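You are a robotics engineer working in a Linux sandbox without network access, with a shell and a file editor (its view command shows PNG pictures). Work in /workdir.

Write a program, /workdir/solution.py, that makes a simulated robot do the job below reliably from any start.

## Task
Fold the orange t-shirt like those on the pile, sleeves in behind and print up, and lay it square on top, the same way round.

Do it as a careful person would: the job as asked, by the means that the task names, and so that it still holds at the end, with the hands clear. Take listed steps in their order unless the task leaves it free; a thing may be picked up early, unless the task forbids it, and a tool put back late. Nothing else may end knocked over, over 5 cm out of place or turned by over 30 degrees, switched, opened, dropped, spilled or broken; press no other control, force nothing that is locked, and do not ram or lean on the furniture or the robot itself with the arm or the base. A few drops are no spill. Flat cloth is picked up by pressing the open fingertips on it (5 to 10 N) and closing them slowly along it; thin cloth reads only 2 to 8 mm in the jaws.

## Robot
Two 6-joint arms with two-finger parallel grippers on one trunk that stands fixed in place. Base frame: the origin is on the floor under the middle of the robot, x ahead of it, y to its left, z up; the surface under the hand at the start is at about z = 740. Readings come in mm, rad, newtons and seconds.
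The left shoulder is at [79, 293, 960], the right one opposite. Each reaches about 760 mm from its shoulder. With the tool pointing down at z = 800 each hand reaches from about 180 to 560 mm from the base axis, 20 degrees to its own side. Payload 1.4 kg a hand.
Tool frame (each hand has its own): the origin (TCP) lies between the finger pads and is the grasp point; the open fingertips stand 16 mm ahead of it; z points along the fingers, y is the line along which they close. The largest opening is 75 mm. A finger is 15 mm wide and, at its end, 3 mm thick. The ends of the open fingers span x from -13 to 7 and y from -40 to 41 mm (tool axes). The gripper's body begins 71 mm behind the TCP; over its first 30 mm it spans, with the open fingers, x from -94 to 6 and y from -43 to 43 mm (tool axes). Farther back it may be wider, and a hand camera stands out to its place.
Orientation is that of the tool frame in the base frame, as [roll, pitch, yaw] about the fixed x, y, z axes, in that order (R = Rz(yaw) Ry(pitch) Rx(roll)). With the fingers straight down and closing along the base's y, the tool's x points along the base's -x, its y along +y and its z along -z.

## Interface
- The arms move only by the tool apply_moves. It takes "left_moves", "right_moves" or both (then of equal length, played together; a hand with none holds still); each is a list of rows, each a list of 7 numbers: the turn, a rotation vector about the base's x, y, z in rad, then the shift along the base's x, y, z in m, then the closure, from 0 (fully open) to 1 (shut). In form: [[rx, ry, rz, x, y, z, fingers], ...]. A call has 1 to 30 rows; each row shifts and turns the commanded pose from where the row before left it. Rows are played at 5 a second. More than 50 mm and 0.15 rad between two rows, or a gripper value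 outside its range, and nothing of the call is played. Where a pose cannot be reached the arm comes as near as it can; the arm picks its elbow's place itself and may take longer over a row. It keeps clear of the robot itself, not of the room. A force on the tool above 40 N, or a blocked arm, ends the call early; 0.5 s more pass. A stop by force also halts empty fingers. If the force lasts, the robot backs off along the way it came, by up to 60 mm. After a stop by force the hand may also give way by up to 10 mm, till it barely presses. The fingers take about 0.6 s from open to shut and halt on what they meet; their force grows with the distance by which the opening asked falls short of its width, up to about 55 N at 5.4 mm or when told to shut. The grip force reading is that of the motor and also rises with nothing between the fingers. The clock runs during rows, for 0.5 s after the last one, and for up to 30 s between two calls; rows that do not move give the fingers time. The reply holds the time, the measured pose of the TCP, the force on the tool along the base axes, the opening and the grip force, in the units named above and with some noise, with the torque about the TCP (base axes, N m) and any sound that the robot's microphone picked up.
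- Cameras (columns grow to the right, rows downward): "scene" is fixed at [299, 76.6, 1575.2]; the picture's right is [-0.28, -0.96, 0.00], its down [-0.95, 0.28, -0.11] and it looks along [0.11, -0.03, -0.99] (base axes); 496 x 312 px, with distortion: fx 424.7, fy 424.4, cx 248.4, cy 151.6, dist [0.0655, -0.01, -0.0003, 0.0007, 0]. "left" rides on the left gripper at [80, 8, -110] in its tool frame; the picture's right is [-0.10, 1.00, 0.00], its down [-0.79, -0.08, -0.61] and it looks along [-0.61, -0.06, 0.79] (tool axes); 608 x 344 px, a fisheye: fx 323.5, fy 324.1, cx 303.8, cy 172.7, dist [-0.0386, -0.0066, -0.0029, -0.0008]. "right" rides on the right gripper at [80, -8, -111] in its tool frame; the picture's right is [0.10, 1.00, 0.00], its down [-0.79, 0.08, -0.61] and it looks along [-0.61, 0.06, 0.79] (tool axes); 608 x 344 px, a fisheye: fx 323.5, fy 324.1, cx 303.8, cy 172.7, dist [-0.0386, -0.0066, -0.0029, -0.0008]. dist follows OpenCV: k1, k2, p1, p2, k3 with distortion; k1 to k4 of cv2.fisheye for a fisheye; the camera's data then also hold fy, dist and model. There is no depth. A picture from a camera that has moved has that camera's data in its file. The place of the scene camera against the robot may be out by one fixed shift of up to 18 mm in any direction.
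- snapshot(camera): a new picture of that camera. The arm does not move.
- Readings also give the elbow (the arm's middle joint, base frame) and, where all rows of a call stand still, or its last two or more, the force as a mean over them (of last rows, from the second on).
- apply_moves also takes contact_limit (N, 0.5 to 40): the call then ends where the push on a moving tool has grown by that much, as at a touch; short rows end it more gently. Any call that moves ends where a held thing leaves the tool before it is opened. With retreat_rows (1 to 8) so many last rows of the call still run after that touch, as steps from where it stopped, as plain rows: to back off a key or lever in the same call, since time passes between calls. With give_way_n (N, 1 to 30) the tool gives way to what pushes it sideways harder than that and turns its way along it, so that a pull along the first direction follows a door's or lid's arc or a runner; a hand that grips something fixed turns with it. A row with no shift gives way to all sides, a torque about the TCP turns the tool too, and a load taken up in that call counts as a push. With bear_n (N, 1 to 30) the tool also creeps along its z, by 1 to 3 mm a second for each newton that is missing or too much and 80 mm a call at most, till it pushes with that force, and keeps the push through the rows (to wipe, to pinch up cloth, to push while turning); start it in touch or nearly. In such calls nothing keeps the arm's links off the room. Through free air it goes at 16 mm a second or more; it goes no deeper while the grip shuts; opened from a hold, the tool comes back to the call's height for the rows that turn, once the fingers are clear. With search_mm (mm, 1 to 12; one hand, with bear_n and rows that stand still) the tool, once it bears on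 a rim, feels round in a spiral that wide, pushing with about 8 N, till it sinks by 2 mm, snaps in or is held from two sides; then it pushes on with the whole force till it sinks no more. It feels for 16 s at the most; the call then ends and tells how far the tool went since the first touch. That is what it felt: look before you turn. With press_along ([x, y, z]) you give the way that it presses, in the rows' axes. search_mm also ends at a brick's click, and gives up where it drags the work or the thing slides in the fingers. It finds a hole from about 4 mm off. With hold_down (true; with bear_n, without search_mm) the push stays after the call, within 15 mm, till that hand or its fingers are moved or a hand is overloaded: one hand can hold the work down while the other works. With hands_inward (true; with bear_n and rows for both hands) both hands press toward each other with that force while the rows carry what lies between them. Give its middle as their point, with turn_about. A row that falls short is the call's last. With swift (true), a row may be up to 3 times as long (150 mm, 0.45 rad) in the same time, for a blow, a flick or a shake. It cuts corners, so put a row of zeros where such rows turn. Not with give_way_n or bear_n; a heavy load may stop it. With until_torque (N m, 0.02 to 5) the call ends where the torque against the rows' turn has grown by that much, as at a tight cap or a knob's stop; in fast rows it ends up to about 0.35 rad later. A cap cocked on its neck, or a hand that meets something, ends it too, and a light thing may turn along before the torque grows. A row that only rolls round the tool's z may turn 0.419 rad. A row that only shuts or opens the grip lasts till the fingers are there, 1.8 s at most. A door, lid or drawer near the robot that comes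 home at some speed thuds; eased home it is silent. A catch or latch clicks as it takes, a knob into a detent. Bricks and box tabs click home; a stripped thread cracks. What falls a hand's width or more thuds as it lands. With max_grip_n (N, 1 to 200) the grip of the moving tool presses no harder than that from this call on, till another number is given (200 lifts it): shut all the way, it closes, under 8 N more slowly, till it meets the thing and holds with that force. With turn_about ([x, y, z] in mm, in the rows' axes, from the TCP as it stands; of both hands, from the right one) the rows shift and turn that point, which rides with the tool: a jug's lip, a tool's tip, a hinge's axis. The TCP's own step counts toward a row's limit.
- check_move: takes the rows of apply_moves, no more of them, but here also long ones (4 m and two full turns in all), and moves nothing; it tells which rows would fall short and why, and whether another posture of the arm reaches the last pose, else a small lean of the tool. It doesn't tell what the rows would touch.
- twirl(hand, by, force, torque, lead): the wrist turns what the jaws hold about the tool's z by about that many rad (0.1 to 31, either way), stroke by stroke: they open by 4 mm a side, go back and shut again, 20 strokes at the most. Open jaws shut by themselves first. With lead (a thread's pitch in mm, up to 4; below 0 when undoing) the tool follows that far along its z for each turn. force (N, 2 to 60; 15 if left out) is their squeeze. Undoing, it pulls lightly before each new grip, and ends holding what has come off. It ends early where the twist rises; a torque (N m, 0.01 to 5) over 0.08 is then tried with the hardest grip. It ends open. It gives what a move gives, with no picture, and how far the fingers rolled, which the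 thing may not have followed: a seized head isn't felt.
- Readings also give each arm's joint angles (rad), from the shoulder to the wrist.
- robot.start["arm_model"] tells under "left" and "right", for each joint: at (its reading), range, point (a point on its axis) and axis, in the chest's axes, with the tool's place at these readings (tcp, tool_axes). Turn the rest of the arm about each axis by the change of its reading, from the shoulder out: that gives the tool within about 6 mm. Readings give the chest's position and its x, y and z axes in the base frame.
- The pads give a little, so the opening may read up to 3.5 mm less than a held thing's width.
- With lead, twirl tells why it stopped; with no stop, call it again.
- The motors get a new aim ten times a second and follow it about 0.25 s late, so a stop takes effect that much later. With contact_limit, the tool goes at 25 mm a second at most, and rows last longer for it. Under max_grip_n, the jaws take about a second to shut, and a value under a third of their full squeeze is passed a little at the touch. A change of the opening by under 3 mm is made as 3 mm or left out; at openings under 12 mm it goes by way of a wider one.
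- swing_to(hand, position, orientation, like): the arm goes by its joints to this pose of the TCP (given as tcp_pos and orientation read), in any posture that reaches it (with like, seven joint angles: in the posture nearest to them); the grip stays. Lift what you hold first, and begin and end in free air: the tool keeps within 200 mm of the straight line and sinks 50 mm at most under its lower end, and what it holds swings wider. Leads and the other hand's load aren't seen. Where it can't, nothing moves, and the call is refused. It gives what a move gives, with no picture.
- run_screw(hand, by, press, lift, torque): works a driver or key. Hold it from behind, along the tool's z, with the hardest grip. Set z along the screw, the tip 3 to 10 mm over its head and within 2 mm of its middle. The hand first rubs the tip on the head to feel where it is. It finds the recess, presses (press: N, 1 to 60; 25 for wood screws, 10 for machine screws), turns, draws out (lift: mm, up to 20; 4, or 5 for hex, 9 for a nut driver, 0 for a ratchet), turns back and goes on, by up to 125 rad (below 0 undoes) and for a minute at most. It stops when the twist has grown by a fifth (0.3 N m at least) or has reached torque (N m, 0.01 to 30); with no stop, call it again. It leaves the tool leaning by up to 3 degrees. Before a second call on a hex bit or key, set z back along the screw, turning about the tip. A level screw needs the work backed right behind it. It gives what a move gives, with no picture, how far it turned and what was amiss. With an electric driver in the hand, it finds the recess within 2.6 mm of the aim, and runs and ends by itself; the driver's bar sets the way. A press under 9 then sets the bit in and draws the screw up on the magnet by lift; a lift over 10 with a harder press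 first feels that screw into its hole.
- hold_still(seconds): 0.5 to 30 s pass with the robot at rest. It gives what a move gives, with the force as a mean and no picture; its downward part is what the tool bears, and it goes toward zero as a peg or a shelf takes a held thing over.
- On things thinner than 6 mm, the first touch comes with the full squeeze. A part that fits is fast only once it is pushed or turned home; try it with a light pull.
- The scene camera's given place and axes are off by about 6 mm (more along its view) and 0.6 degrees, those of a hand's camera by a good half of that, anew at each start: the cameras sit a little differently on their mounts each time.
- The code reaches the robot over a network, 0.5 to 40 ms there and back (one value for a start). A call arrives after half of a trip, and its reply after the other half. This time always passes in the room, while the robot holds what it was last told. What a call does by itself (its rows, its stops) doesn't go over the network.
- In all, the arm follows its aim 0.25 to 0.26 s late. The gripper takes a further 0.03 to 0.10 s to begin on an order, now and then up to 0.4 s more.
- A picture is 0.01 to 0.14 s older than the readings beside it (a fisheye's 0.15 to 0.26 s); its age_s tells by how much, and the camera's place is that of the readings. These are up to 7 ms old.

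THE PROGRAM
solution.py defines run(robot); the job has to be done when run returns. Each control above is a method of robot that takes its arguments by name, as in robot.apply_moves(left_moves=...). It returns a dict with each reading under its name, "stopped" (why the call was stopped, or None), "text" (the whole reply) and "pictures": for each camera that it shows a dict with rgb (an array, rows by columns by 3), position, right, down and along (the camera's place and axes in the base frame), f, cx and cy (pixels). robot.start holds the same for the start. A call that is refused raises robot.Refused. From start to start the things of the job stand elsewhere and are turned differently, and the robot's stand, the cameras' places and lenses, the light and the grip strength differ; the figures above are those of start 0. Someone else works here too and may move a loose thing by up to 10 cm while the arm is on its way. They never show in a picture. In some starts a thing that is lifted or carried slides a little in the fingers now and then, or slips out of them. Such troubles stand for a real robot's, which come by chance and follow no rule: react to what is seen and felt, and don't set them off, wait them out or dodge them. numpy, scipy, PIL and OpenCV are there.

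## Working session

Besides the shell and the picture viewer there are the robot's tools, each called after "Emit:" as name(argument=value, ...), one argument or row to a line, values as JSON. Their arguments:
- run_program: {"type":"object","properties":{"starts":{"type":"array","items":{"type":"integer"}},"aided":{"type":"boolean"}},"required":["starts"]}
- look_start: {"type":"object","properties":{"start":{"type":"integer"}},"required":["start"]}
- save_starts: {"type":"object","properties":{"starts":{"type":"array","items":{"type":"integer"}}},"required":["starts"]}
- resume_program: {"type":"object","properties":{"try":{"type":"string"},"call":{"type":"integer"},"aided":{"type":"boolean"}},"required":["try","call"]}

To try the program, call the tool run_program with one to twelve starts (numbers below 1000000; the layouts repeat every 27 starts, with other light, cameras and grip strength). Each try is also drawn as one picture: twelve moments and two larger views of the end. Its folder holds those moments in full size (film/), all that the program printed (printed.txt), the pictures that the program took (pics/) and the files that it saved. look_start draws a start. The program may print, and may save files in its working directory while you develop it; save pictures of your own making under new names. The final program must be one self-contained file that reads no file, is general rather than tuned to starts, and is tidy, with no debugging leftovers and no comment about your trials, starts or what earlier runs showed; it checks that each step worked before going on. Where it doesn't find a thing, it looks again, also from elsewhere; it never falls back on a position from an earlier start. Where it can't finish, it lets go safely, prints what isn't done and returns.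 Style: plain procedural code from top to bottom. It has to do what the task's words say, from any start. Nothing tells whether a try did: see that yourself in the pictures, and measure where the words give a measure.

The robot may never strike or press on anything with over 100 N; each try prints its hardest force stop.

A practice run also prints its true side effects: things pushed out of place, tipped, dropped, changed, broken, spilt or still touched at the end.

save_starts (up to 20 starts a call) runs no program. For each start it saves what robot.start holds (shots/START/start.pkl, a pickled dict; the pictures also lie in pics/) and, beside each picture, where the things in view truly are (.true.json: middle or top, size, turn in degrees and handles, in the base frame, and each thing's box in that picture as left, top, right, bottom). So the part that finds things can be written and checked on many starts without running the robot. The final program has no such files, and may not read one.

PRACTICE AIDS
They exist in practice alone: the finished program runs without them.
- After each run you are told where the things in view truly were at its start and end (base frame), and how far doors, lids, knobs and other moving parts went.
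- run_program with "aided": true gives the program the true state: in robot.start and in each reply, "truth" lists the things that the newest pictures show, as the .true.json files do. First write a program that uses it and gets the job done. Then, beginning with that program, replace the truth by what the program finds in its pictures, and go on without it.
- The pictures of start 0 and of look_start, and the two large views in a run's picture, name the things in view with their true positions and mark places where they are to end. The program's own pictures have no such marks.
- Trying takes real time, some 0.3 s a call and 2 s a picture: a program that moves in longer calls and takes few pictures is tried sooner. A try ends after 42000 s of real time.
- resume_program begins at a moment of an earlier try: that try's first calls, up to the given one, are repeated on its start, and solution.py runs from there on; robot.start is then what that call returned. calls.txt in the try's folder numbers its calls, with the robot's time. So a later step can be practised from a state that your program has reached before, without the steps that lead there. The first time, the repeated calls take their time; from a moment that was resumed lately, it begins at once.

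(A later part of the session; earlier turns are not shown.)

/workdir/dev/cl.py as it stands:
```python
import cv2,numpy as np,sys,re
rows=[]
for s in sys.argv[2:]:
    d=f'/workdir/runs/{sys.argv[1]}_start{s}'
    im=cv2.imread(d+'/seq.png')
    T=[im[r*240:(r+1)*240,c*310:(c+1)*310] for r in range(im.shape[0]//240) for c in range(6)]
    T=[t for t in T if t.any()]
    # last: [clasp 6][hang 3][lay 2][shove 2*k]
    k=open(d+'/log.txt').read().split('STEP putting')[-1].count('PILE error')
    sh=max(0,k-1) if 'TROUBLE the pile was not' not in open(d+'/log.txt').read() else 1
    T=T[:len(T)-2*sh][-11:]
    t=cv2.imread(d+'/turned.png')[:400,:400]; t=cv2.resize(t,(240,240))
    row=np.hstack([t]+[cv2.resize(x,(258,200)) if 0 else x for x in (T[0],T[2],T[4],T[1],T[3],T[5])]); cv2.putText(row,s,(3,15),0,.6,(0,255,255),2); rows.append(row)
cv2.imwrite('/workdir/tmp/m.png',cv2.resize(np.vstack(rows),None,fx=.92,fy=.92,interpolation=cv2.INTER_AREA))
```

View /workdir/runs/036_start223/film.png

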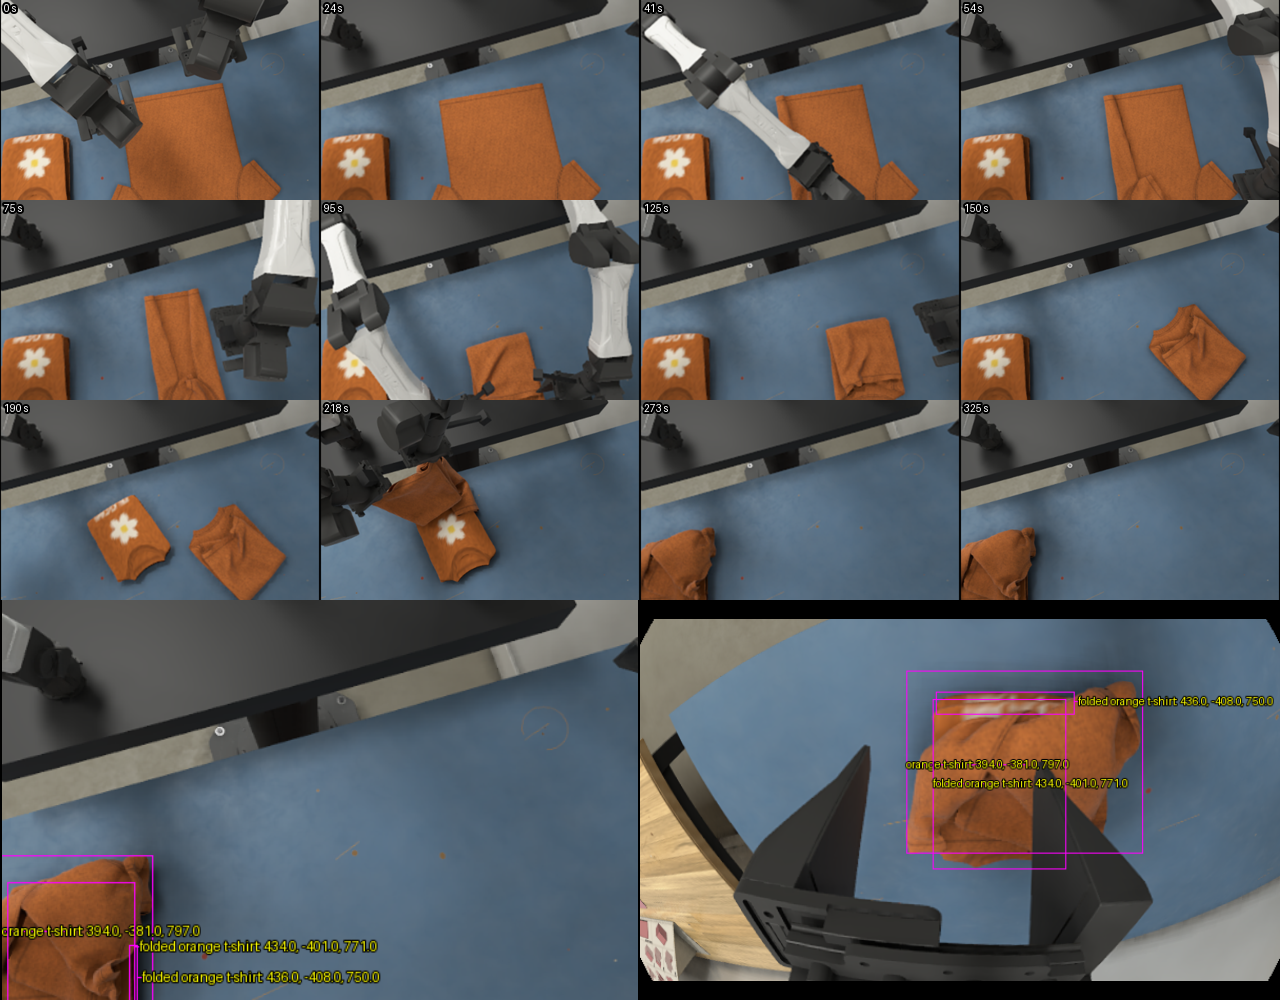

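```bash
cd /workdir/dev; for s in 227 228 220 216 222; do echo "== $s"; awk '/STEP drawing/,/STEP putting/' /workdir/runs/036_start$s/log.txt | grep -E '^pile|clasp|push|!!|offset' | tail -n 17 | cut -c1-150 | grep -v 'e-1'; done; python3 cl.py 036 227 228 216 219 217
```

```text
== 227
pile [ 352.7 -333.8  -14.2] 0.9253731343283582
pile [ 338.2 -227.    40.5] 0.9523809523809523
 c170 clasp t=227/2091 |l [407 188 858] e=[-1  1  1] re=1 tilt=61 op=38.1 |r [468  49 857] e=[1 0 1] re=1 tilt=61 op=38.1
 c171 clasp t=228/2093 |l [406 186 819] e=[-2  0 -2] re=0 tilt=61 op=38.1 |r [466  49 820] e=[-1  0 -1] re=0 tilt=61 op=38.1
 c172 clasp t=229/2094 |l [405 188 802] e=[-3  2 -2] re=1 tilt=60 op=38.1 |r [464  47 800] e=[-3 -1 -5] re=1 tilt=60 op=38.1
   offset left -18.228023918515717
   offset left 2.848317263744039
   offset left -1.3548641664417431
   offset left -0.11147603902137959
   offset right -16.7035786288163
   offset right -8.979612889045793
   offset right 4.2544213540369675
   offset right -0.6078705307222353
 c176 clasp t=230/2101 |l [425 194 774] e=[ 1 -2  2] re=1 tilt=61 op=38.1 |r [478  62 775] e=[3 0 2] re=0 tilt=61 op=38.1
 c177 clasp t=232/2133 |l [425 194 761] e=[  0   0 -13] re=0 tilt=62 op=37.8 |r [481  64 766] e=[ 3  2 -9] re=1 tilt=62 op=38.1
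 c180 push t=234/2203 |l [461 203 761] e=[ 1 -5  0] re=1 tilt=63 op=37.8 |r [518  86 762] e=[ 3  7 -5] re=3 tilt=65 op=37.8
 c183 clasp t=236/2263 |l [468 211 750] e=[  3   2 -11] re=1 tilt=63 op=6.2 |r [526  87 751] e=[  0   3 -11] re=1 tilt=65 op=4.5
== 228
pile [ 391.5 -367.1   -6. ] 0.8549618320610687
pile [ 347.8 -227.2   37.7] 0.935251798561151
 c152 clasp t=204/2070 |l [394 204 861] e=[-2  3  5] re=1 tilt=59 op=37.5 |r [457  53 861] e=[ 2 -4  4] re=1 tilt=61 op=39.5
 c153 clasp t=204/2072 |l [394 202 819] e=[-2  0 -1] re=0 tilt=58 op=37.5 |r [454  55 815] e=[-1 -3 -5] re=1 tilt=60 op=39.5
 c154 clasp t=205/2073 |l [393 203 803] e=[-3  2 -1] re=1 tilt=58 op=37.5 |r [456  61 808] e=[1 4 3] re=1 tilt=62 op=39.5
   offset left -7.148336918813966
   offset left 4.280437030587937
   offset left -1.9053734964769842
   offset left 0.5011893941765204
   offset right None
   offset right -20.58557778901396
   offset right -9.662427556100887
   offset right 1.070066158718814
 c158 clasp t=207/2091 |l [403 207 773] e=[ 1 -3  1] re=0 tilt=58 op=37.5 |r [456  79 773] e=[-1  0  1] re=0 tilt=61 op=39.5
 c159 clasp t=208/2132 |l [404 206 759] e=[  1  -1 -14] re=0 tilt=58 op=37.5 |r [460  83 768] e=[ 4  4 -5] re=2 tilt=63 op=39.5
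 c162 push t=211/2213 |l [444 217 759] e=[-2 -6  0] re=2 tilt=59 op=37.5 |r [505 107 768] e=[4 7 0] re=3 tilt=66 op=39.2
 c165 clasp t=213/2277 |l [455 225 749] e=[  7   3 -10] re=1 tilt=60 op=7.0 |r [510 105 754] e=[ -4   0 -15] re=2 tilt=64 op=4.5
== 220
 c196 clasp t=246/2338 |l [397 192 800] e=[-5  2 -5] re=1 tilt=60 op=38.1 |r [462  51 806] e=[ 2 -1  2] re=0 tilt=61 op=38.1
   offset left -5.617839975140195
   offset left -0.629212715451823
   offset left 0.3087879481198472
   offset left -0.02284099069409895
   offset right -26.151210027327757
   offset right -16.81518533504479
   offset right 8.791369999256235
   offset right -1.831619335021464
 c200 clasp t=248/2354 |l [409 186 773] e=[ 2 -5  0] re=1 tilt=62 op=38.1 |r [467  77 776] e=[-1  1  3] re=1 tilt=61 op=38.1
 c201 clasp t=250/2400 |l [410 186 760] e=[  1   0 -13] re=0 tilt=62 op=38.1 |r [470  81 770] e=[ 4  4 -5] re=2 tilt=63 op=37.8
 c204 push t=252/2498 |l [441 195 760] e=[ 0 -5  0] re=1 tilt=63 op=37.8 |r [502 100 771] e=[1 5 0] re=2 tilt=65 op=37.8
 c207 clasp t=253/2589 |l [448 202 749] e=[  3   1 -10] re=0 tilt=63 op=4.8 |r [506  98 757] e=[ -4   0 -14] re=1 tilt=63 op=3.9
 c210 clasp t=255/2670 |r [509 103 772] e=[7 4 4] re=3 tilt=66 op=37.8
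 c211 clasp t=257/2733 |r [509 103 771] e=[ 0  0 -1] re=1 tilt=67 op=37.8
 c214 push t=258/2791 |r [516 113 772] e=[ 3 -3  1] re=1 tilt=67 op=37.8
 c217 clasp t=260/2883 |r [520 112 757] e=[ -5   1 -15] re=2 tilt=65 op=4.2
== 216
pile [ 339.6 -439.7    0.3] 0.8962962962962963
pile [ 283.1 -173.4   19.7] 0.9384615384615385
 c153 clasp t=202/2227 |l [403 213 859] e=[-1  1  3] re=1 tilt=56 op=39.6 |r [434  56 856] e=[ 1 -4 -1] re=0 tilt=61 op=38.0
 c154 clasp t=203/2229 |l [404 213 819] e=[0 1 0] re=0 tilt=55 op=39.6 |r [433  60 821] e=[1 0 0] re=0 tilt=61 op=38.0
 c155 clasp t=204/2231 |l [401 212 801] e=[-3  1 -3] re=1 tilt=54 op=39.6 |r [432  61 804] e=[0 0 0] re=0 tilt=61 op=38.0
   offset left -25.085765378791102
   offset left -6.729375015285515
   offset left 3.588178596750648
   offset left -0.08183091010889731
   offset right -3.427197250473008
   offset right -1.9424656287332043
   offset right 1.042645666261853
   offset right -0.2666552616360748
 c159 clasp t=206/2249 |l [425 207 772] e=[-2 -2  0] re=0 tilt=55 op=39.6 |r [434  63 774] e=[0 1 1] re=0 tilt=61 op=38.0
 c160 clasp t=207/2292 |l [434 204 771] e=[ 9 -3 -1] re=3 tilt=58 op=39.4 |r [435  64 763] e=[  1   1 -11] re=1 tilt=62 op=38.0
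 c163 push t=210/2379 |l [483 211 770] e=[ 2 -1 -1] re=1 tilt=59 op=36.1 |r [482  76 763] e=[-1  3  0] re=1 tilt=63 op=38.0
 c166 clasp t=212/2463 |l [487 214 759] e=[  1  -1 -11] re=0 tilt=59 op=7.4 |r [491  74 755] e=[ 1  3 -8] re=0 tilt=63 op=7.4
== 222
pile [ 276.9 -146.9  -20.9] 0.9703703703703703
pile [303.7 -93.1 -30.4] 0.9645390070921985
 c173 clasp t=224/1947 |l [401 195 861] e=[0 3 4] re=1 tilt=60 op=38.0 |r [450  55 857] e=[ 1 -5  0] re=0 tilt=61 op=39.4
 c174 clasp t=224/1949 |l [401 191 820] e=[ 0 -1  0] re=0 tilt=60 op=38.0 |r [449  59 819] e=[ 0 -2 -2] re=1 tilt=61 op=39.4
 c175 clasp t=225/1951 |l [398 194 803] e=[-3  2 -1] re=1 tilt=60 op=38.0 |r [451  61 806] e=[2 1 1] re=0 tilt=61 op=39.4
   offset left -6.417197224899196
   offset left 7.357981424921363
   offset left -3.2732266141465027
   offset left 1.6854079733680805
   offset right -7.168636081460631
   offset right -9.056104746037448
   offset right 3.7224426335360805
   offset right -0.5954470286509103
 c179 clasp t=227/1958 |l [406 203 771] e=[-1 -1 -1] re=0 tilt=60 op=38.0 |r [451  72 774] e=[2 1 1] re=0 tilt=61 op=39.4
 c180 clasp t=228/1982 |l [406 203 761] e=[  0   0 -11] re=1 tilt=61 op=37.7 |r [451  73 760] e=[ -1   1 -14] re=0 tilt=61 op=39.3
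 c183 push t=231/2060 |l [456 214 761] e=[ 4 -4  0] re=1 tilt=62 op=37.8 |r [496  94 760] e=[-1  6  0] re=1 tilt=63 op=39.4
 c186 clasp t=232/2114 |l [463 217 751] e=[  3  -1 -10] re=1 tilt=63 op=8.6 |r [504  92 748] e=[ -1   2 -12] re=1 tilt=62 op=8.9
```

View /workdir/tmp/m.png

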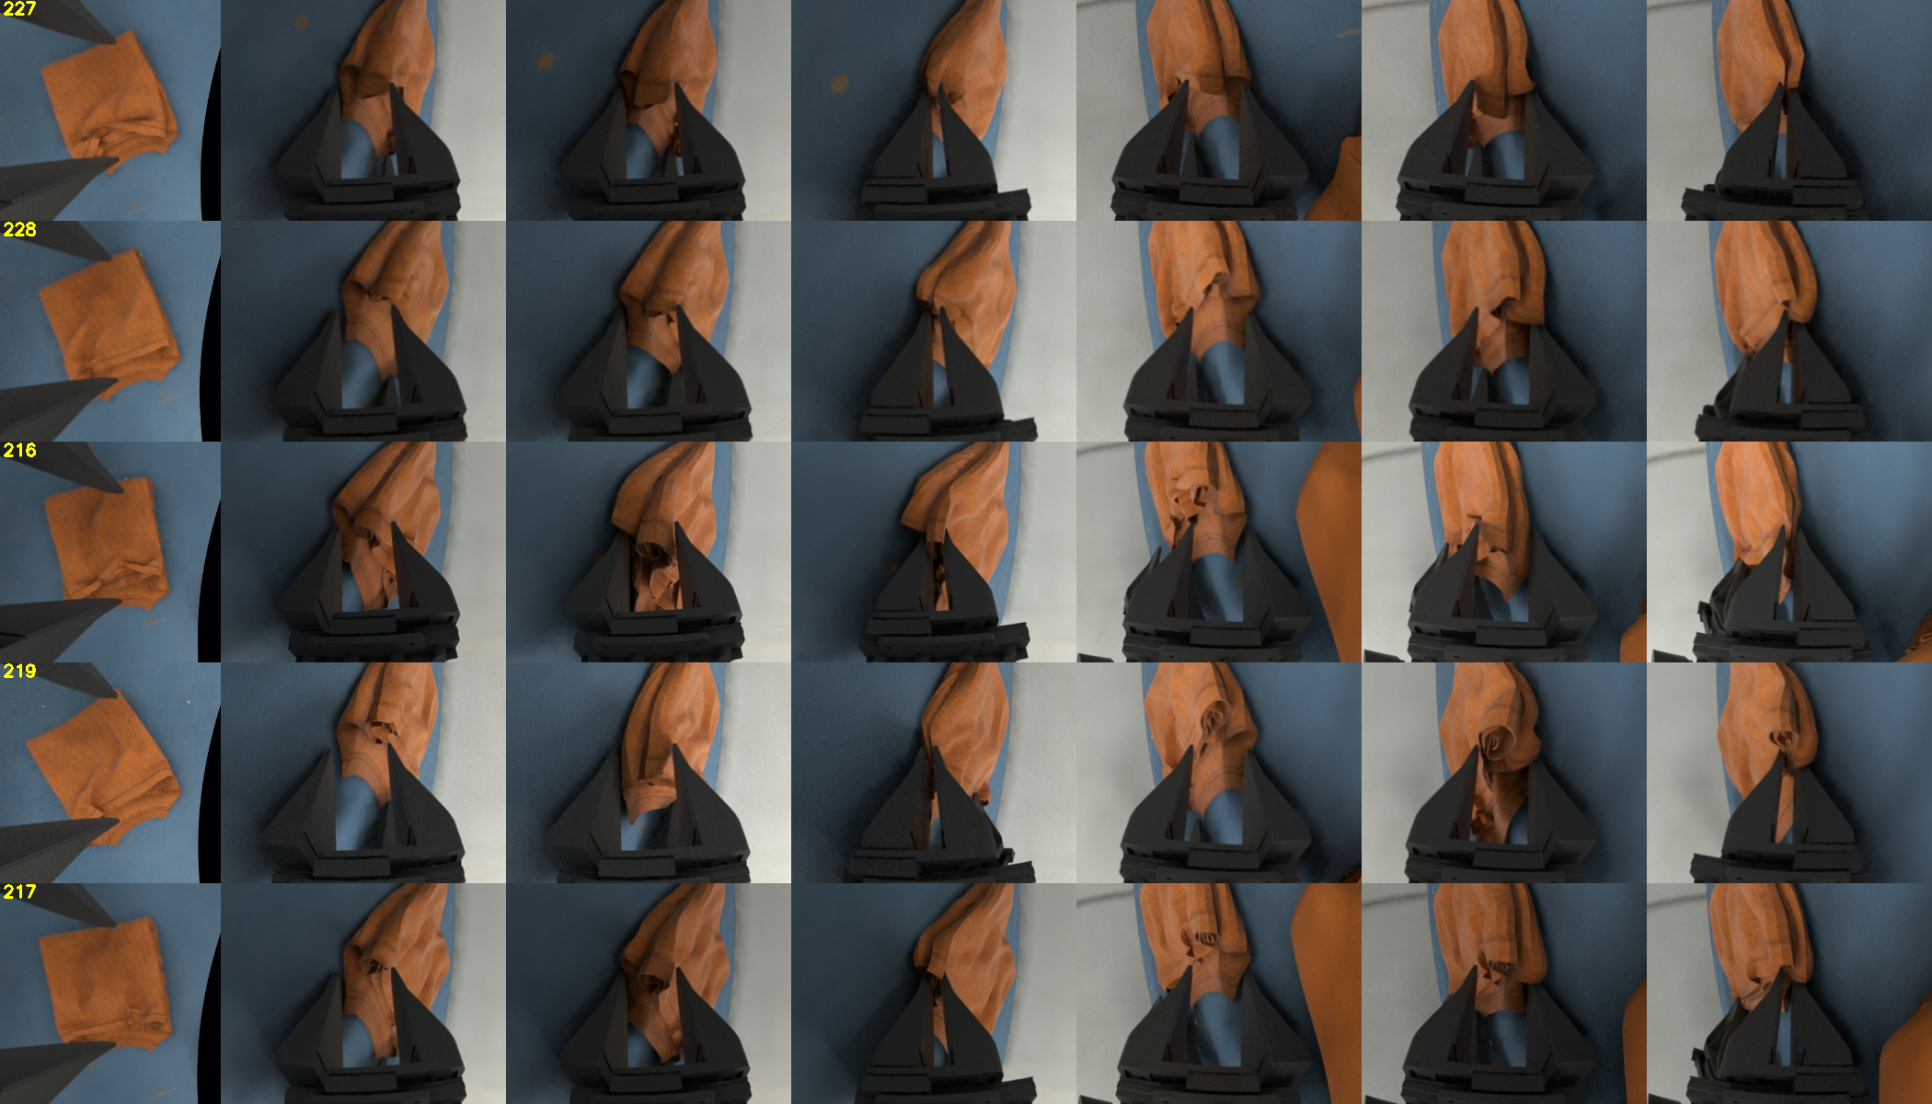

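```bash
cd /workdir/dev; ls; wc -l core.py grasp.py main.py devtail.py; cat core.py
```

```text
aft.py
big.py
cal1.py
cal2.py
cal3.py
cal4.py
cal5.py
cal6.py
cam.py
cl.py
core.py
crop.py
devhead.py
devtail.py
dry.py
dry8.py
dry9.py
dryr.py
e1.py
e10.py
e11.py
e12.py
e13.py
e14.py
e15.py
e16.py
e17.py
e2.py
e3.py
e4.py
e5.py
e6.py
e7.py
e8.py
e9.py
ends.py
fake.py
fit1.py
fitL.py
fitbody.py
fitbody2.py
gr.py
grasp.py
grasp_old.py
half.py
hem.py
ik.py
kin.py
lg.sh
lib0.py
lib1.py
main.py
main_norun.py
mk.sh
mkr.sh
mont.py
obs.py
offl.py
old11
old13
old14
old20
old25
old26
old27
old35
pile.py
piles.py
res.sh
rhead.py
seq.py
sheet.py
sq.py
stack.py
steps.py
strips.py
t_fl.py
t_len.py
t_pile.py
t_sc.py
t_survey.py
t_wb.py
t_x.py
tab.py
tedge.py
tips.py
tr.py
vis.py
zoom.py
  487 core.py
  212 grasp.py
  305 main.py
   18 devtail.py
 1022 total
import cv2
import numpy as np
from scipy import ndimage
from scipy.interpolate import BPoly
from scipy.optimize import least_squares
from scipy.spatial.transform import Rotation

SIDE = {'left': 1, 'right': -1}
HAND = {1: 'left', -1: 'right'}
UP = np.array([0., 0., 1.])
TIP = np.array([-3., 0., 16.])      # middle of the fingertips in the tool frame
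TABLE = 740.
PILE_TOP = TABLE + 42
LENGTH, WIDTH = 229., 189.          # of a folded shirt
FLOWER = 83.                        # from a folded shirt's fold edge to the middle of its flower
SIDE_FOLD = 99.                     # from the shirt's middle to the line about which a side is turned in
HEM_FOLD = 390.                     # how far along the shirt its hem is carried
TOLERANCE = 25.
TABLE_TINT = np.array([-.24, 0, .16])   # logarithm of the table's red, green and blue over its green

# Heights of the foot and of the top of the cloth's edge.
FLAT, STRIP, PACKET, PILE = TABLE + np.array([(3, 3), (5, 12), (7, 23), (8, 32)])

# Outlines of an open and of a folded shirt, as (along toward the collar, across from the middle).
HALF_SHIRT = np.array([(0, 167), (257, 167), (247, 205), (341, 257), (397, 167), (439, 72), (453, 55), (439, 22)], float)
HALF_FOLDED = np.array([(3, 45), (14, 82), (50, 88), (207, 91), (224, 48), (214, 14)], float)
SHIRT, FOLDED = (np.vstack([half * [1, -1], half[::-1]]) for half in (HALF_SHIRT, HALF_FOLDED))

# Expected size of the errors: camera shift and turn, then for an arm its six joint offsets and its shift.
SPREAD = {'scene': np.array([12, 12, 15, .6, .6, .6]),
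          'left': np.array([2, 2, 2, .5, .4, .4, .6, .5, .8, 3, 2, 3, 20, 6, 6])}
SPREAD['right'] = SPREAD['left']

state = {}


class Trouble(Exception):
    """A step cannot be finished."""


# ---------------------------------------------------------------- geometry

def turn(axis, degrees):
    return cv2.Rodrigues(np.radians(degrees) * np.asarray(axis, float))[0]


def heading(degrees):
    return np.array([np.cos(np.radians(degrees)), np.sin(np.radians(degrees)), 0.])


def bearing(vector):
    return np.degrees(np.arctan2(vector[1], vector[0]))


def lean(axes, tilt, toward):
    """Tilt a tool so that its fingers point toward the given bearing."""
    return turn(heading(toward - 90), tilt) @ axes


def tool(yaw=0., tilt=0., toward=0.):
    """Tool axes with the fingers down and the camera on the side opposite to yaw."""
    return lean(turn(UP, yaw) @ np.diag([-1., 1., -1.]), tilt, toward)


def place(frame, along, across, z=TABLE):
    """The point with these coordinates in a frame (x, y, yaw) on the table."""
    return np.array([frame[0], frame[1], z]) + along * heading(frame[2]) + across * heading(frame[2] + 90)


def within(frame, points):
    """The (along, across) coordinates of points in a frame."""
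    return (np.asarray(points)[..., :2] - frame[:2]) @ turn(UP, frame[2])[:2, :2]


def box(length, width):
    return np.array([(0, -.5), (1, -.5), (1, .5), (0, .5)]) * [length, width]


def wrapped(degrees):
    return (degrees + 180) % 360 - 180


# ---------------------------------------------------------------- the arms

def arm_base(hand):
    return np.array([60., 300. * SIDE[hand], 960.])


def joints(hand, tip, axes):
    """A point on each joint's axis, and the axes, for a tool pose as the motors read it."""
    wrist = tip - axes @ (TIP + [44, 0, 166.3])
    base = arm_base(hand)
    out = heading(bearing(wrist - base))
    across = np.cross(UP, out)
    link = axes[:, 2] - across * (axes[:, 2] @ across)
    link /= np.linalg.norm(link)
    shoulder, forearm_end = base + 20 * out, wrist - 74 * link
    span = np.linalg.norm(forearm_end - shoulder)
    line = (forearm_end - shoulder) / span
    part = (264 ** 2 - 252.2 ** 2 + span ** 2) / (2 * span)
    elbow = shoulder + part * line + np.sqrt(max(264 ** 2 - part ** 2, 0)) * np.cross(line, across)
    return (np.array([base, shoulder, elbow, forearm_end, wrist, wrist]),
            np.array([UP, across, across, across, np.cross(link, across), axes[:, 2]]))


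def arm_error(posture, error):
    """The turn and shift that take what the motors read to where it truly is."""
    rotation, shift = np.eye(3), error[12:15]
    for point, axis, offset in zip(*posture, error[6:12]):
        step = turn(axis, offset)
        rotation, shift = rotation @ step, shift + rotation @ (point - step @ point)
    return rotation, shift


def read_pose(hand):
    axes = Rotation.from_euler('xyz', state['reading'][hand + '_orientation']).as_matrix()
    return np.array(state['reading'][hand + '_tcp_pos']) + axes @ TIP, axes


def pose(hand):
    """Where the fingertips truly are."""
    tip, axes = read_pose(hand)
    rotation, shift = arm_error(joints(hand, tip, axes), state['error'][hand])
    return rotation @ tip + shift, rotation @ axes


def as_read(hand, tip, axes):
    """What the motors must read for the fingertips to be truly at this pose."""
    read = tip, axes
    for _ in range(2):
        rotation, shift = arm_error(joints(hand, *read), state['error'][hand])
        read = rotation.T @ (tip - shift), rotation.T @ axes
    return read


def in_reach(hand, tip, axes):
    points, directions = joints(hand, *as_read(hand, tip, axes))
    forearm, link = np.diff(points[2:5], axis=0)
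    wrist_bend = np.degrees(np.arctan2(np.cross(link, forearm) @ directions[1], forearm @ link))
    return np.linalg.norm(points[3] - points[1]) < 494 and -98 < wrist_bend < 70


def wrist_roll(hand, tip, axes):
    return bearing(-joints(hand, *as_read(hand, tip, axes))[1][4] @ axes)


def within_roll(hand, tip, axes, limit=111):
    """The tool's axes, rolled back as far as the range of the wrist's last joint demands."""
    for _ in range(3):
        roll = wrist_roll(hand, tip, axes)
        axes = axes @ turn(UP, roll - np.clip(roll, -limit, limit))
    return axes


def turn_between(hand, start, end):
    """The rotation vector from one pose to another, the way round that the wrist's last joint can follow."""
    spin = Rotation.from_matrix(end[1] @ start[1].T).as_rotvec()
    if abs(wrist_roll(hand, (start[0] + end[0]) / 2, cv2.Rodrigues(spin / 2)[0] @ start[1])) > 135:
        return spin * (1 - 2 * np.pi / np.linalg.norm(spin))
    return spin


def reaching(hand, tip, axes, toward=None):
    """The pose with the tool leaned just far enough to be in reach: first toward a bearing, then along the arm."""
    outward = bearing(tip - arm_base(hand))
    for tilt in range(80):
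        first = 0 if toward is None else min(tilt, 32)
        leaned = within_roll(hand, tip, lean(lean(axes, first, toward or 0), tilt - first, outward))
        if in_reach(hand, tip, leaned):
            return tip, leaned
    return tip, lean(axes, 60, outward)


def free_yaw(hand, tip, yaw, limit=103):
    """The nearest yaw that the wrist's last joint allows at a place."""
    arm = bearing(tip - arm_base(hand))
    return arm + np.clip(yaw - arm, -limit, limit)


def move(ways, step=40., rows=1, **options):
    """Take each hand through its list of (tip, axes, opening); None keeps a value."""
    at = {hand: (*pose(hand), state['opening'][hand]) for hand in ways}
    paths = {hand: [(*read_pose(hand), None)] for hand in ways}
    for goals in zip(*ways.values()):
        ends = {hand: tuple(old if new is None else new for old, new in zip(at[hand], goal))
                for hand, goal in zip(ways, goals)}
        turns = {hand: turn_between(hand, at[hand], ends[hand]) for hand in ways}
        count = int(np.ceil(max([rows] + [np.linalg.norm(ends[hand][0] - at[hand][0]) / step for hand in ways]
                                + [np.linalg.norm(t) / .125 for t in turns.values()])))
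        for hand, (tip, axes, opening) in at.items():
            for k in np.arange(1, count + 1) / count:
                read = as_read(hand, tip + k * (ends[hand][0] - tip), cv2.Rodrigues(k * turns[hand])[0] @ axes)
                paths[hand].append((*read, opening + k * (ends[hand][2] - opening)))
        at = ends
    moves = {hand: [np.r_[Rotation.from_matrix(b[1] @ a[1].T).as_rotvec(),
                          (b[0] - b[1] @ TIP - a[0] + a[1] @ TIP) / 1000, np.clip(1 - b[2] / 75, 0, 1)].tolist()
                    for a, b in zip(path, path[1:])] for hand, path in paths.items()}
    for first in range(0, max(map(len, moves.values())), 30):
        part = {hand: rows_of[first:first + 30] for hand, rows_of in moves.items()}
        state['reading'] = state['robot'].apply_moves(**{hand + '_moves': r for hand, r in part.items()}, **options)
        trace(at, part)  #DEV
        for hand, rows_of in part.items():
            state['opening'][hand] = 75 * (1 - rows_of[-1][6])
        if state['reading']['stopped'] and 'bear_n' not in options:
            raise Trouble(f"a move was stopped ({state['reading']['stopped']})")


def go(goals, **options):
    move({hand: [goal] for hand, goal in goals.items()}, **options)


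def rest():
    state['reading'] = state['robot'].hold_still(seconds=.5)
    state['n'] += 1  #DEV


def park(hands=tuple(SIDE)):
    """Lift the hands and take them to their own sides, out of the scene camera's view."""
    ways = {}
    for hand in hands:
        tip, axes = pose(hand)
        above = np.array([max(tip[0], 280), tip[1], max(tip[2], 870)])
        ways[hand] = [(*reaching(hand, above, axes), None),
                      (np.array([280., 440. * SIDE[hand], 930.]), tool(20 * SIDE[hand]), 75)]
    move(ways, step=44)


def let_go():
    """Open the fingers where they are and take the hands away."""
    for _ in range(3):
        try:
            go({hand: (None, None, max(state['opening'][hand], 30)) for hand in SIDE}, rows=3)
            return park()
        except Trouble as trouble:
            print('While letting go:', trouble)


# ---------------------------------------------------------------- seeing

def balanced(camera, rgb):
    """The picture without its camera's colour cast, judged by the table, which is the bluest thing in view."""
    pixels = cv2.blur(rgb, (5, 5))[::4, ::4].reshape(-1, 3) + 4.
    brightness = pixels.sum(1)
    tints = np.log(pixels / pixels[:, 1:2])[brightness >= min(150, np.median(brightness))]
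    blueness = tints[:, 2] - tints[:, 0]
    state['tints'][camera].append(np.median(tints[blueness >= np.percentile(blueness, 85)], 0))
    return np.clip(rgb * np.exp(TABLE_TINT - np.median(state['tints'][camera], 0)), 0, 255).astype(np.uint8)


def colours(rgb):
    """The smoothed picture and its masks of orange cloth and of blue table."""
    image = cv2.GaussianBlur(rgb.astype(np.float32), (0, 0), .7) + 4
    red, green, blue = image.transpose(2, 0, 1)
    return image, (red > 1.3 * green) & (red > 1.6 * blue) & (red > 45), (blue > 1.2 * red) & (blue > 30)


def cloth_edges(rgb):
    """Pixels where cloth meets table, to a fraction of a pixel, and the directions out of the cloth."""
    image, cloth, table = colours(rgb)
    cloth = cv2.morphologyEx(cloth.astype(np.uint8), cv2.MORPH_OPEN, np.ones((3, 3), np.uint8))
    contours = cv2.findContours(cloth, cv2.RETR_EXTERNAL, cv2.CHAIN_APPROX_NONE)[0]
    pixels = np.vstack([c[::3, 0] for c in contours if len(c) > 40] + [np.zeros((0, 2), int)])
    slope = np.gradient(cv2.GaussianBlur(cloth.astype(np.float32), (0, 0), 2))
    outward = -np.stack(slope[::-1], -1)[pixels[:, 1], pixels[:, 0]]
    outward /= np.linalg.norm(outward, axis=1, keepdims=True) + 1e-9
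    steps = np.arange(-4, 5.1, .5)
    probes = (pixels[:, None] + steps[:, None] * outward[:, None]).transpose(2, 0, 1)[::-1]
    on_cloth, on_table, redness = (ndimage.map_coordinates(layer.astype(np.float32), probes, order=1)
                                   for layer in (cloth, table, image[..., 0] - image[..., 2]))
    clean = (on_cloth[:, :3].min(1) > .5) & (on_table[:, -3:].min(1) > .5)
    inside, outside = redness[:, :3].mean(1, keepdims=True), redness[:, -3:].mean(1, keepdims=True)
    depth = np.clip((redness - outside) / np.maximum(inside - outside, 1), 0, 1).sum(1, keepdims=True)
    return (pixels + (steps[0] - .25 + depth / 2) * outward)[clean], outward[clean]


def rays(picture, pixels):
    """The directions of pixels in the camera's own axes."""
    if not len(pixels):
        return np.zeros((0, 3))
    matrix = np.array([[picture['f'], 0, picture['cx']], [0, picture['fy'], picture['cy']], [0, 0, 1.]])
    undistort = cv2.fisheye.undistortPoints if picture['model'] == 'fisheye' else cv2.undistortPoints
    flat = undistort(np.asarray(pixels, float).reshape(-1, 1, 2), matrix, np.array(picture['dist'], float))
    return np.c_[flat[:, 0], np.ones(len(flat))]


def look(camera):
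    """Take a picture and note its cloth edges and the arm's posture."""
    reply = state['robot'].snapshot(camera=camera)
    state['n'] += 1; state['truth'] = reply.get('truth')  #DEV
    view = dict(reply['pictures'][camera], camera=camera)
    view['rgb'] = balanced(camera, view['rgb'])
    view['axes'] = np.array([view['right'], view['down'], view['along']]).T
    pixels, outward = cloth_edges(view['rgb'])
    view['edge'], view['next'] = rays(view, pixels), rays(view, pixels + outward[:, ::-1] * [-1, 1])
    if camera in SIDE:
        view['posture'] = joints(camera, *read_pose(camera))
    return view


def camera_pose(view, errors=None):
    error = (errors or state['error'])[view['camera']]
    position, axes = view['position'] + view['axes'] @ error[:3], view['axes'] @ turn(error[3:6], 1)
    if view['camera'] in SIDE:
        rotation, shift = arm_error(view['posture'], error)
        position, axes = rotation @ position + shift, rotation @ axes
    return position, axes


def on_level(camera, directions, z):
    """Where a camera's rays meet the level plane at height z."""
    position, axes = camera
    directions = directions @ axes.T
    return position[:2] + directions[:, :2] * (z - position[2]) / np.minimum(directions[:, 2:], -.05)


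def edge_heights(view, levels):
    """The height of each edge point: an edge that faces the camera shows its foot, any other its top."""
    camera = camera_pose(view)
    points, beside = (on_level(camera, view[name], levels[0]) for name in ('edge', 'next'))
    tangent, sight = beside - points, points - camera[0][:2]
    return np.where(tangent[:, :1] * sight[:, 1:] > tangent[:, 1:] * sight[:, :1], levels[1], levels[0])


def edge_points(view, frame, levels):
    """A view's cloth edges and their outward normals in a frame, and how far each point can be trusted."""
    camera, z = camera_pose(view), edge_heights(view, levels)
    points, beside = (within(frame, on_level(camera, view[name], z)) for name in ('edge', 'next'))
    normals = (beside - points)[:, ::-1] * [-1, 1] / (np.linalg.norm(beside - points, axis=1, keepdims=True) + 1e-9)
    distance = np.hypot(np.linalg.norm(points - within(frame, camera[0]), axis=1), camera[0][2] - z[:, 0])
    trust = np.full(len(points), .7) if view['camera'] == 'scene' else (distance < 520) * 250 / np.maximum(distance, 200)
    return points, normals, trust


def seen_edges(views, frame, levels):
    """The trusted edge points of several views in a frame, and their normals."""
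    points, normals, trust = map(np.concatenate, zip(*(edge_points(view, frame, levels) for view in views)))
    return points[trust > 0], normals[trust > 0]


def edge_offset(views, point, outward, levels, window=30):
    """How far beyond a point, along the bearing outward, the cloth's edge is seen; None where there is none."""
    points, normals = seen_edges(views, np.r_[point[:2], outward], levels)
    near = (abs(points[:, 0]) < 35) & (abs(points[:, 1]) < window) & (normals[:, 0] > .75)
    if near.sum() < 4:
        return None
    points, normals = points[near], normals[near]
    return np.median(points[:, 0] + points[:, 1] * np.median(normals[:, 1] / normals[:, 0]))


def top_view(view, corner, shape, cell, z):
    """The picture redrawn as seen from straight above: rows along x, columns along y, black where unseen."""
    position, axes = camera_pose(view)
    grid = np.stack([*(np.indices(shape) * cell + np.reshape(corner, (2, 1, 1))), np.full(shape, z)], -1)
    local = ((grid - position) @ axes).reshape(-1, 1, 3)
    ahead = local[..., 2] > .45 * np.linalg.norm(local, axis=2)
    matrix = np.array([[view['f'], 0, view['cx']], [0, view['fy'], view['cy']], [0, 0, 1.]])
    project = cv2.fisheye.projectPoints if view['model'] == 'fisheye' else cv2.projectPoints
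    pixels = project(local, np.zeros(3), np.zeros(3), matrix, np.array(view['dist'], float))[0]
    pixels = np.where(ahead[..., None], pixels, -9).reshape(*shape, 2).astype(np.float32)
    return cv2.remap(view['rgb'], pixels, None, cv2.INTER_LINEAR)


def match_outline(views, outline, guess, levels, reach=140, spin=32):
    """The frame near a guess in which an outline covers most cloth and least table."""
    middle, cell = (outline.min(0) + outline.max(0)) / 2, 5.
    radius = int(np.linalg.norm(outline - middle, axis=1).max() / cell) + 7
    size = radius + int(reach / cell)
    corner = place(guess, *middle)[:2] - size * cell
    votes = np.zeros((2 * size + 1,) * 2, np.float32)
    for view in views:
        _, cloth, table = colours(top_view(view, corner, votes.shape, cell, np.mean(levels)))
        votes += cloth.astype(np.float32) - table
    best_score, best = 0, None
    for yaw in guess[2] + np.arange(-spin, spin + 1, 4):
        polygon = np.round((outline - middle) @ turn(UP, -yaw)[:2, :2] / cell + radius).astype(np.int32)
        mask = cv2.fillPoly(np.zeros((2 * radius + 1,) * 2, np.uint8), [polygon[:, ::-1]], 1)
        rim = cv2.dilate(mask, np.ones((11, 11), np.uint8)) - mask
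        scores = cv2.matchTemplate(np.sign(votes), mask.astype(np.float32) - rim, cv2.TM_CCORR)
        _, score, _, (column, row) = cv2.minMaxLoc(scores)
        if score > max(best_score, .3 * mask.sum()):
            best_score, best = score, np.r_[corner + (np.array([row, column]) + radius) * cell, yaw]
    if best is None:
        raise Trouble('the shirt was not found')
    return np.r_[place(best, *-middle)[:2], best[2]]


def nearest_sides(points, normals, outline):
    """For each edge point the nearest side of an outline that faces its way: distance, a point on it, its normal."""
    sides = np.roll(outline, -1, 0) - outline
    facing = np.c_[sides[:, 1], -sides[:, 0]] / np.linalg.norm(sides, axis=1, keepdims=True)
    offsets = points[:, None] - outline
    share = np.clip((offsets * sides).sum(2) / (sides * sides).sum(1), 0, 1)
    gaps = np.linalg.norm(offsets - share[..., None] * sides, axis=2) + 1000 * (normals @ facing.T < .8)
    nearest = gaps.argmin(1)
    return gaps.min(1), outline[nearest], facing[nearest]


def fit_outline(views, outline, frame, levels, calibrate=(), gates=(25, 12, 8)):
    """Refine an outline's frame, and the errors of the named cameras, on the edges seen.

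    Also gives the share of the edge points near the outline that lie on it."""
    cuts = np.cumsum([3] + [len(SPREAD[name]) for name in calibrate])
    for gate in np.repeat(gates, 2):
        pairs, all_gaps = [], []
        for view in views:
            points, normals, trust = edge_points(view, frame, levels)
            gaps, anchors, facing = nearest_sides(points, normals, outline)
            weight = trust * (gaps < gate) / np.hypot(1, 4 * gaps / gate)
            pairs.append((view, edge_heights(view, levels), anchors, facing, weight))
            all_gaps.append(gaps[trust > 0])

        def misfit(x):
            errors = dict(state['error'], **dict(zip(calibrate, np.split(x, cuts)[1:])))
            terms = [5 * errors[name] / SPREAD[name] for name in calibrate] + [.02 * (x[:3] - frame)]
            for view, z, anchors, facing, weight in pairs:
                points = within(x[:3], on_level(camera_pose(view, errors), view['edge'], z))
                terms.append(weight * ((points - anchors) * facing).sum(1))
            return np.concatenate(terms)

        x = least_squares(misfit, np.concatenate([frame] + [state['error'][name] for name in calibrate]), max_nfev=4).x
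        frame = x[:3]
        state['error'].update(zip(calibrate, np.split(x, cuts)[1:]))
    gaps = np.concatenate(all_gaps)
    return frame, (gaps < 6).sum() / max((gaps < 40).sum(), 40)


def measure(views, frame, length, width, levels):
    """The frame, length and width of the folded cloth near a frame."""
    frame = match_outline(views, box(length, width), frame, levels)
    for gates in ((50, 35), (25,)):
        frame = fit_outline(views, box(length, width), frame, levels, gates=gates)[0]
        middles = (length, 0), (length / 2, width / 2), (0, 0), (length / 2, -width / 2)
        far, left, near, right = (edge_offset(views, place(frame, *middle), frame[2] + 90 * k, levels, 70) or 0
                                  for k, middle in enumerate(middles))
        frame = np.r_[place(frame, -near, (left - right) / 2)[:2], frame[2]]
        length, width = length + far + near, width + left + right
    log('MEASURE', frame, round(length), round(width))  #DEV
    return frame, length, width


def find_print(view, near, reach=150):
    """The frame of the folded shirt that lies print up near a point, from its flower and lettering; or None."""
    corner, cell = near[:2] - 400, 2.5
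    image, cloth, table = colours(top_view(view, corner, (320, 320), cell, near[2]))
    if not cloth.any():
        return None
    light = ~cloth & ~table & (image[..., 1] > 1.25 * np.median(image[cloth][:, 1]))
    holes, count = ndimage.label(ndimage.binary_fill_holes(cloth) & ~cloth)
    flowers = [corner + cell * np.argwhere(holes == k).mean(0) for k in range(1, count + 1)
               if 2500 < light[holes == k].sum() * cell ** 2 < 9000]
    distances = [np.linalg.norm(flower - near[:2]) for flower in flowers]
    if min(distances, default=np.inf) > reach:
        return None
    flower = flowers[np.argmin(distances)]
    letters = corner + cell * np.argwhere(light & ndimage.binary_dilation(cloth, iterations=3)) - flower
    letters = letters[abs(np.linalg.norm(letters, axis=1) - 82) < 24]
    yaw = bearing(-letters.mean(0)) if len(letters) > 30 else 0.
    return np.r_[flower - FLOWER * heading(yaw)[:2], yaw]


def look_at(hand, target, yaw, distance=400.):
    """Look down at a point with a hand's camera, from as near the given yaw as the arm allows."""
    toward = bearing(target - arm_base(hand))
    for swerve, tilt in ((swerve, tilt) for swerve in range(0, 130, 12) for tilt in range(0, 55, 3)):
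        axes = lean(tool(free_yaw(hand, target, yaw + SIDE[hand] * swerve)), tilt, toward)
        tip = target + axes @ (np.array([-83, 0, 126.]) - distance * np.array([-.51, 0, .86]))
        if in_reach(hand, tip, axes) and tip[0] > 240:
            break
    go({hand: (tip, axes, 75)}, step=44)
    rest()
    return look(hand)


def look_over(frame, along):
    """Views of a place on the shirt, by the nearer hand's camera and, with the hand away, by the scene camera."""
    target = place(frame, along, 0)
    hand = 'left' if target[1] > -40 else 'right'
    view = look_at(hand, target, frame[2] - 90 * SIDE[hand])
    park([hand])
    return [view, look('scene')]


def check_unmoved(before):
    """Make sure that the cloth lies where an earlier picture of the scene camera shows it."""
    (_, cloth, table), (_, cloth_now, table_now) = colours(before['rgb']), colours(look('scene')['rgb'])
    if min(ndimage.binary_erosion(change).sum() for change in (cloth & table_now, table & cloth_now)) > 40:
        raise Trouble('the cloth has been moved')
```

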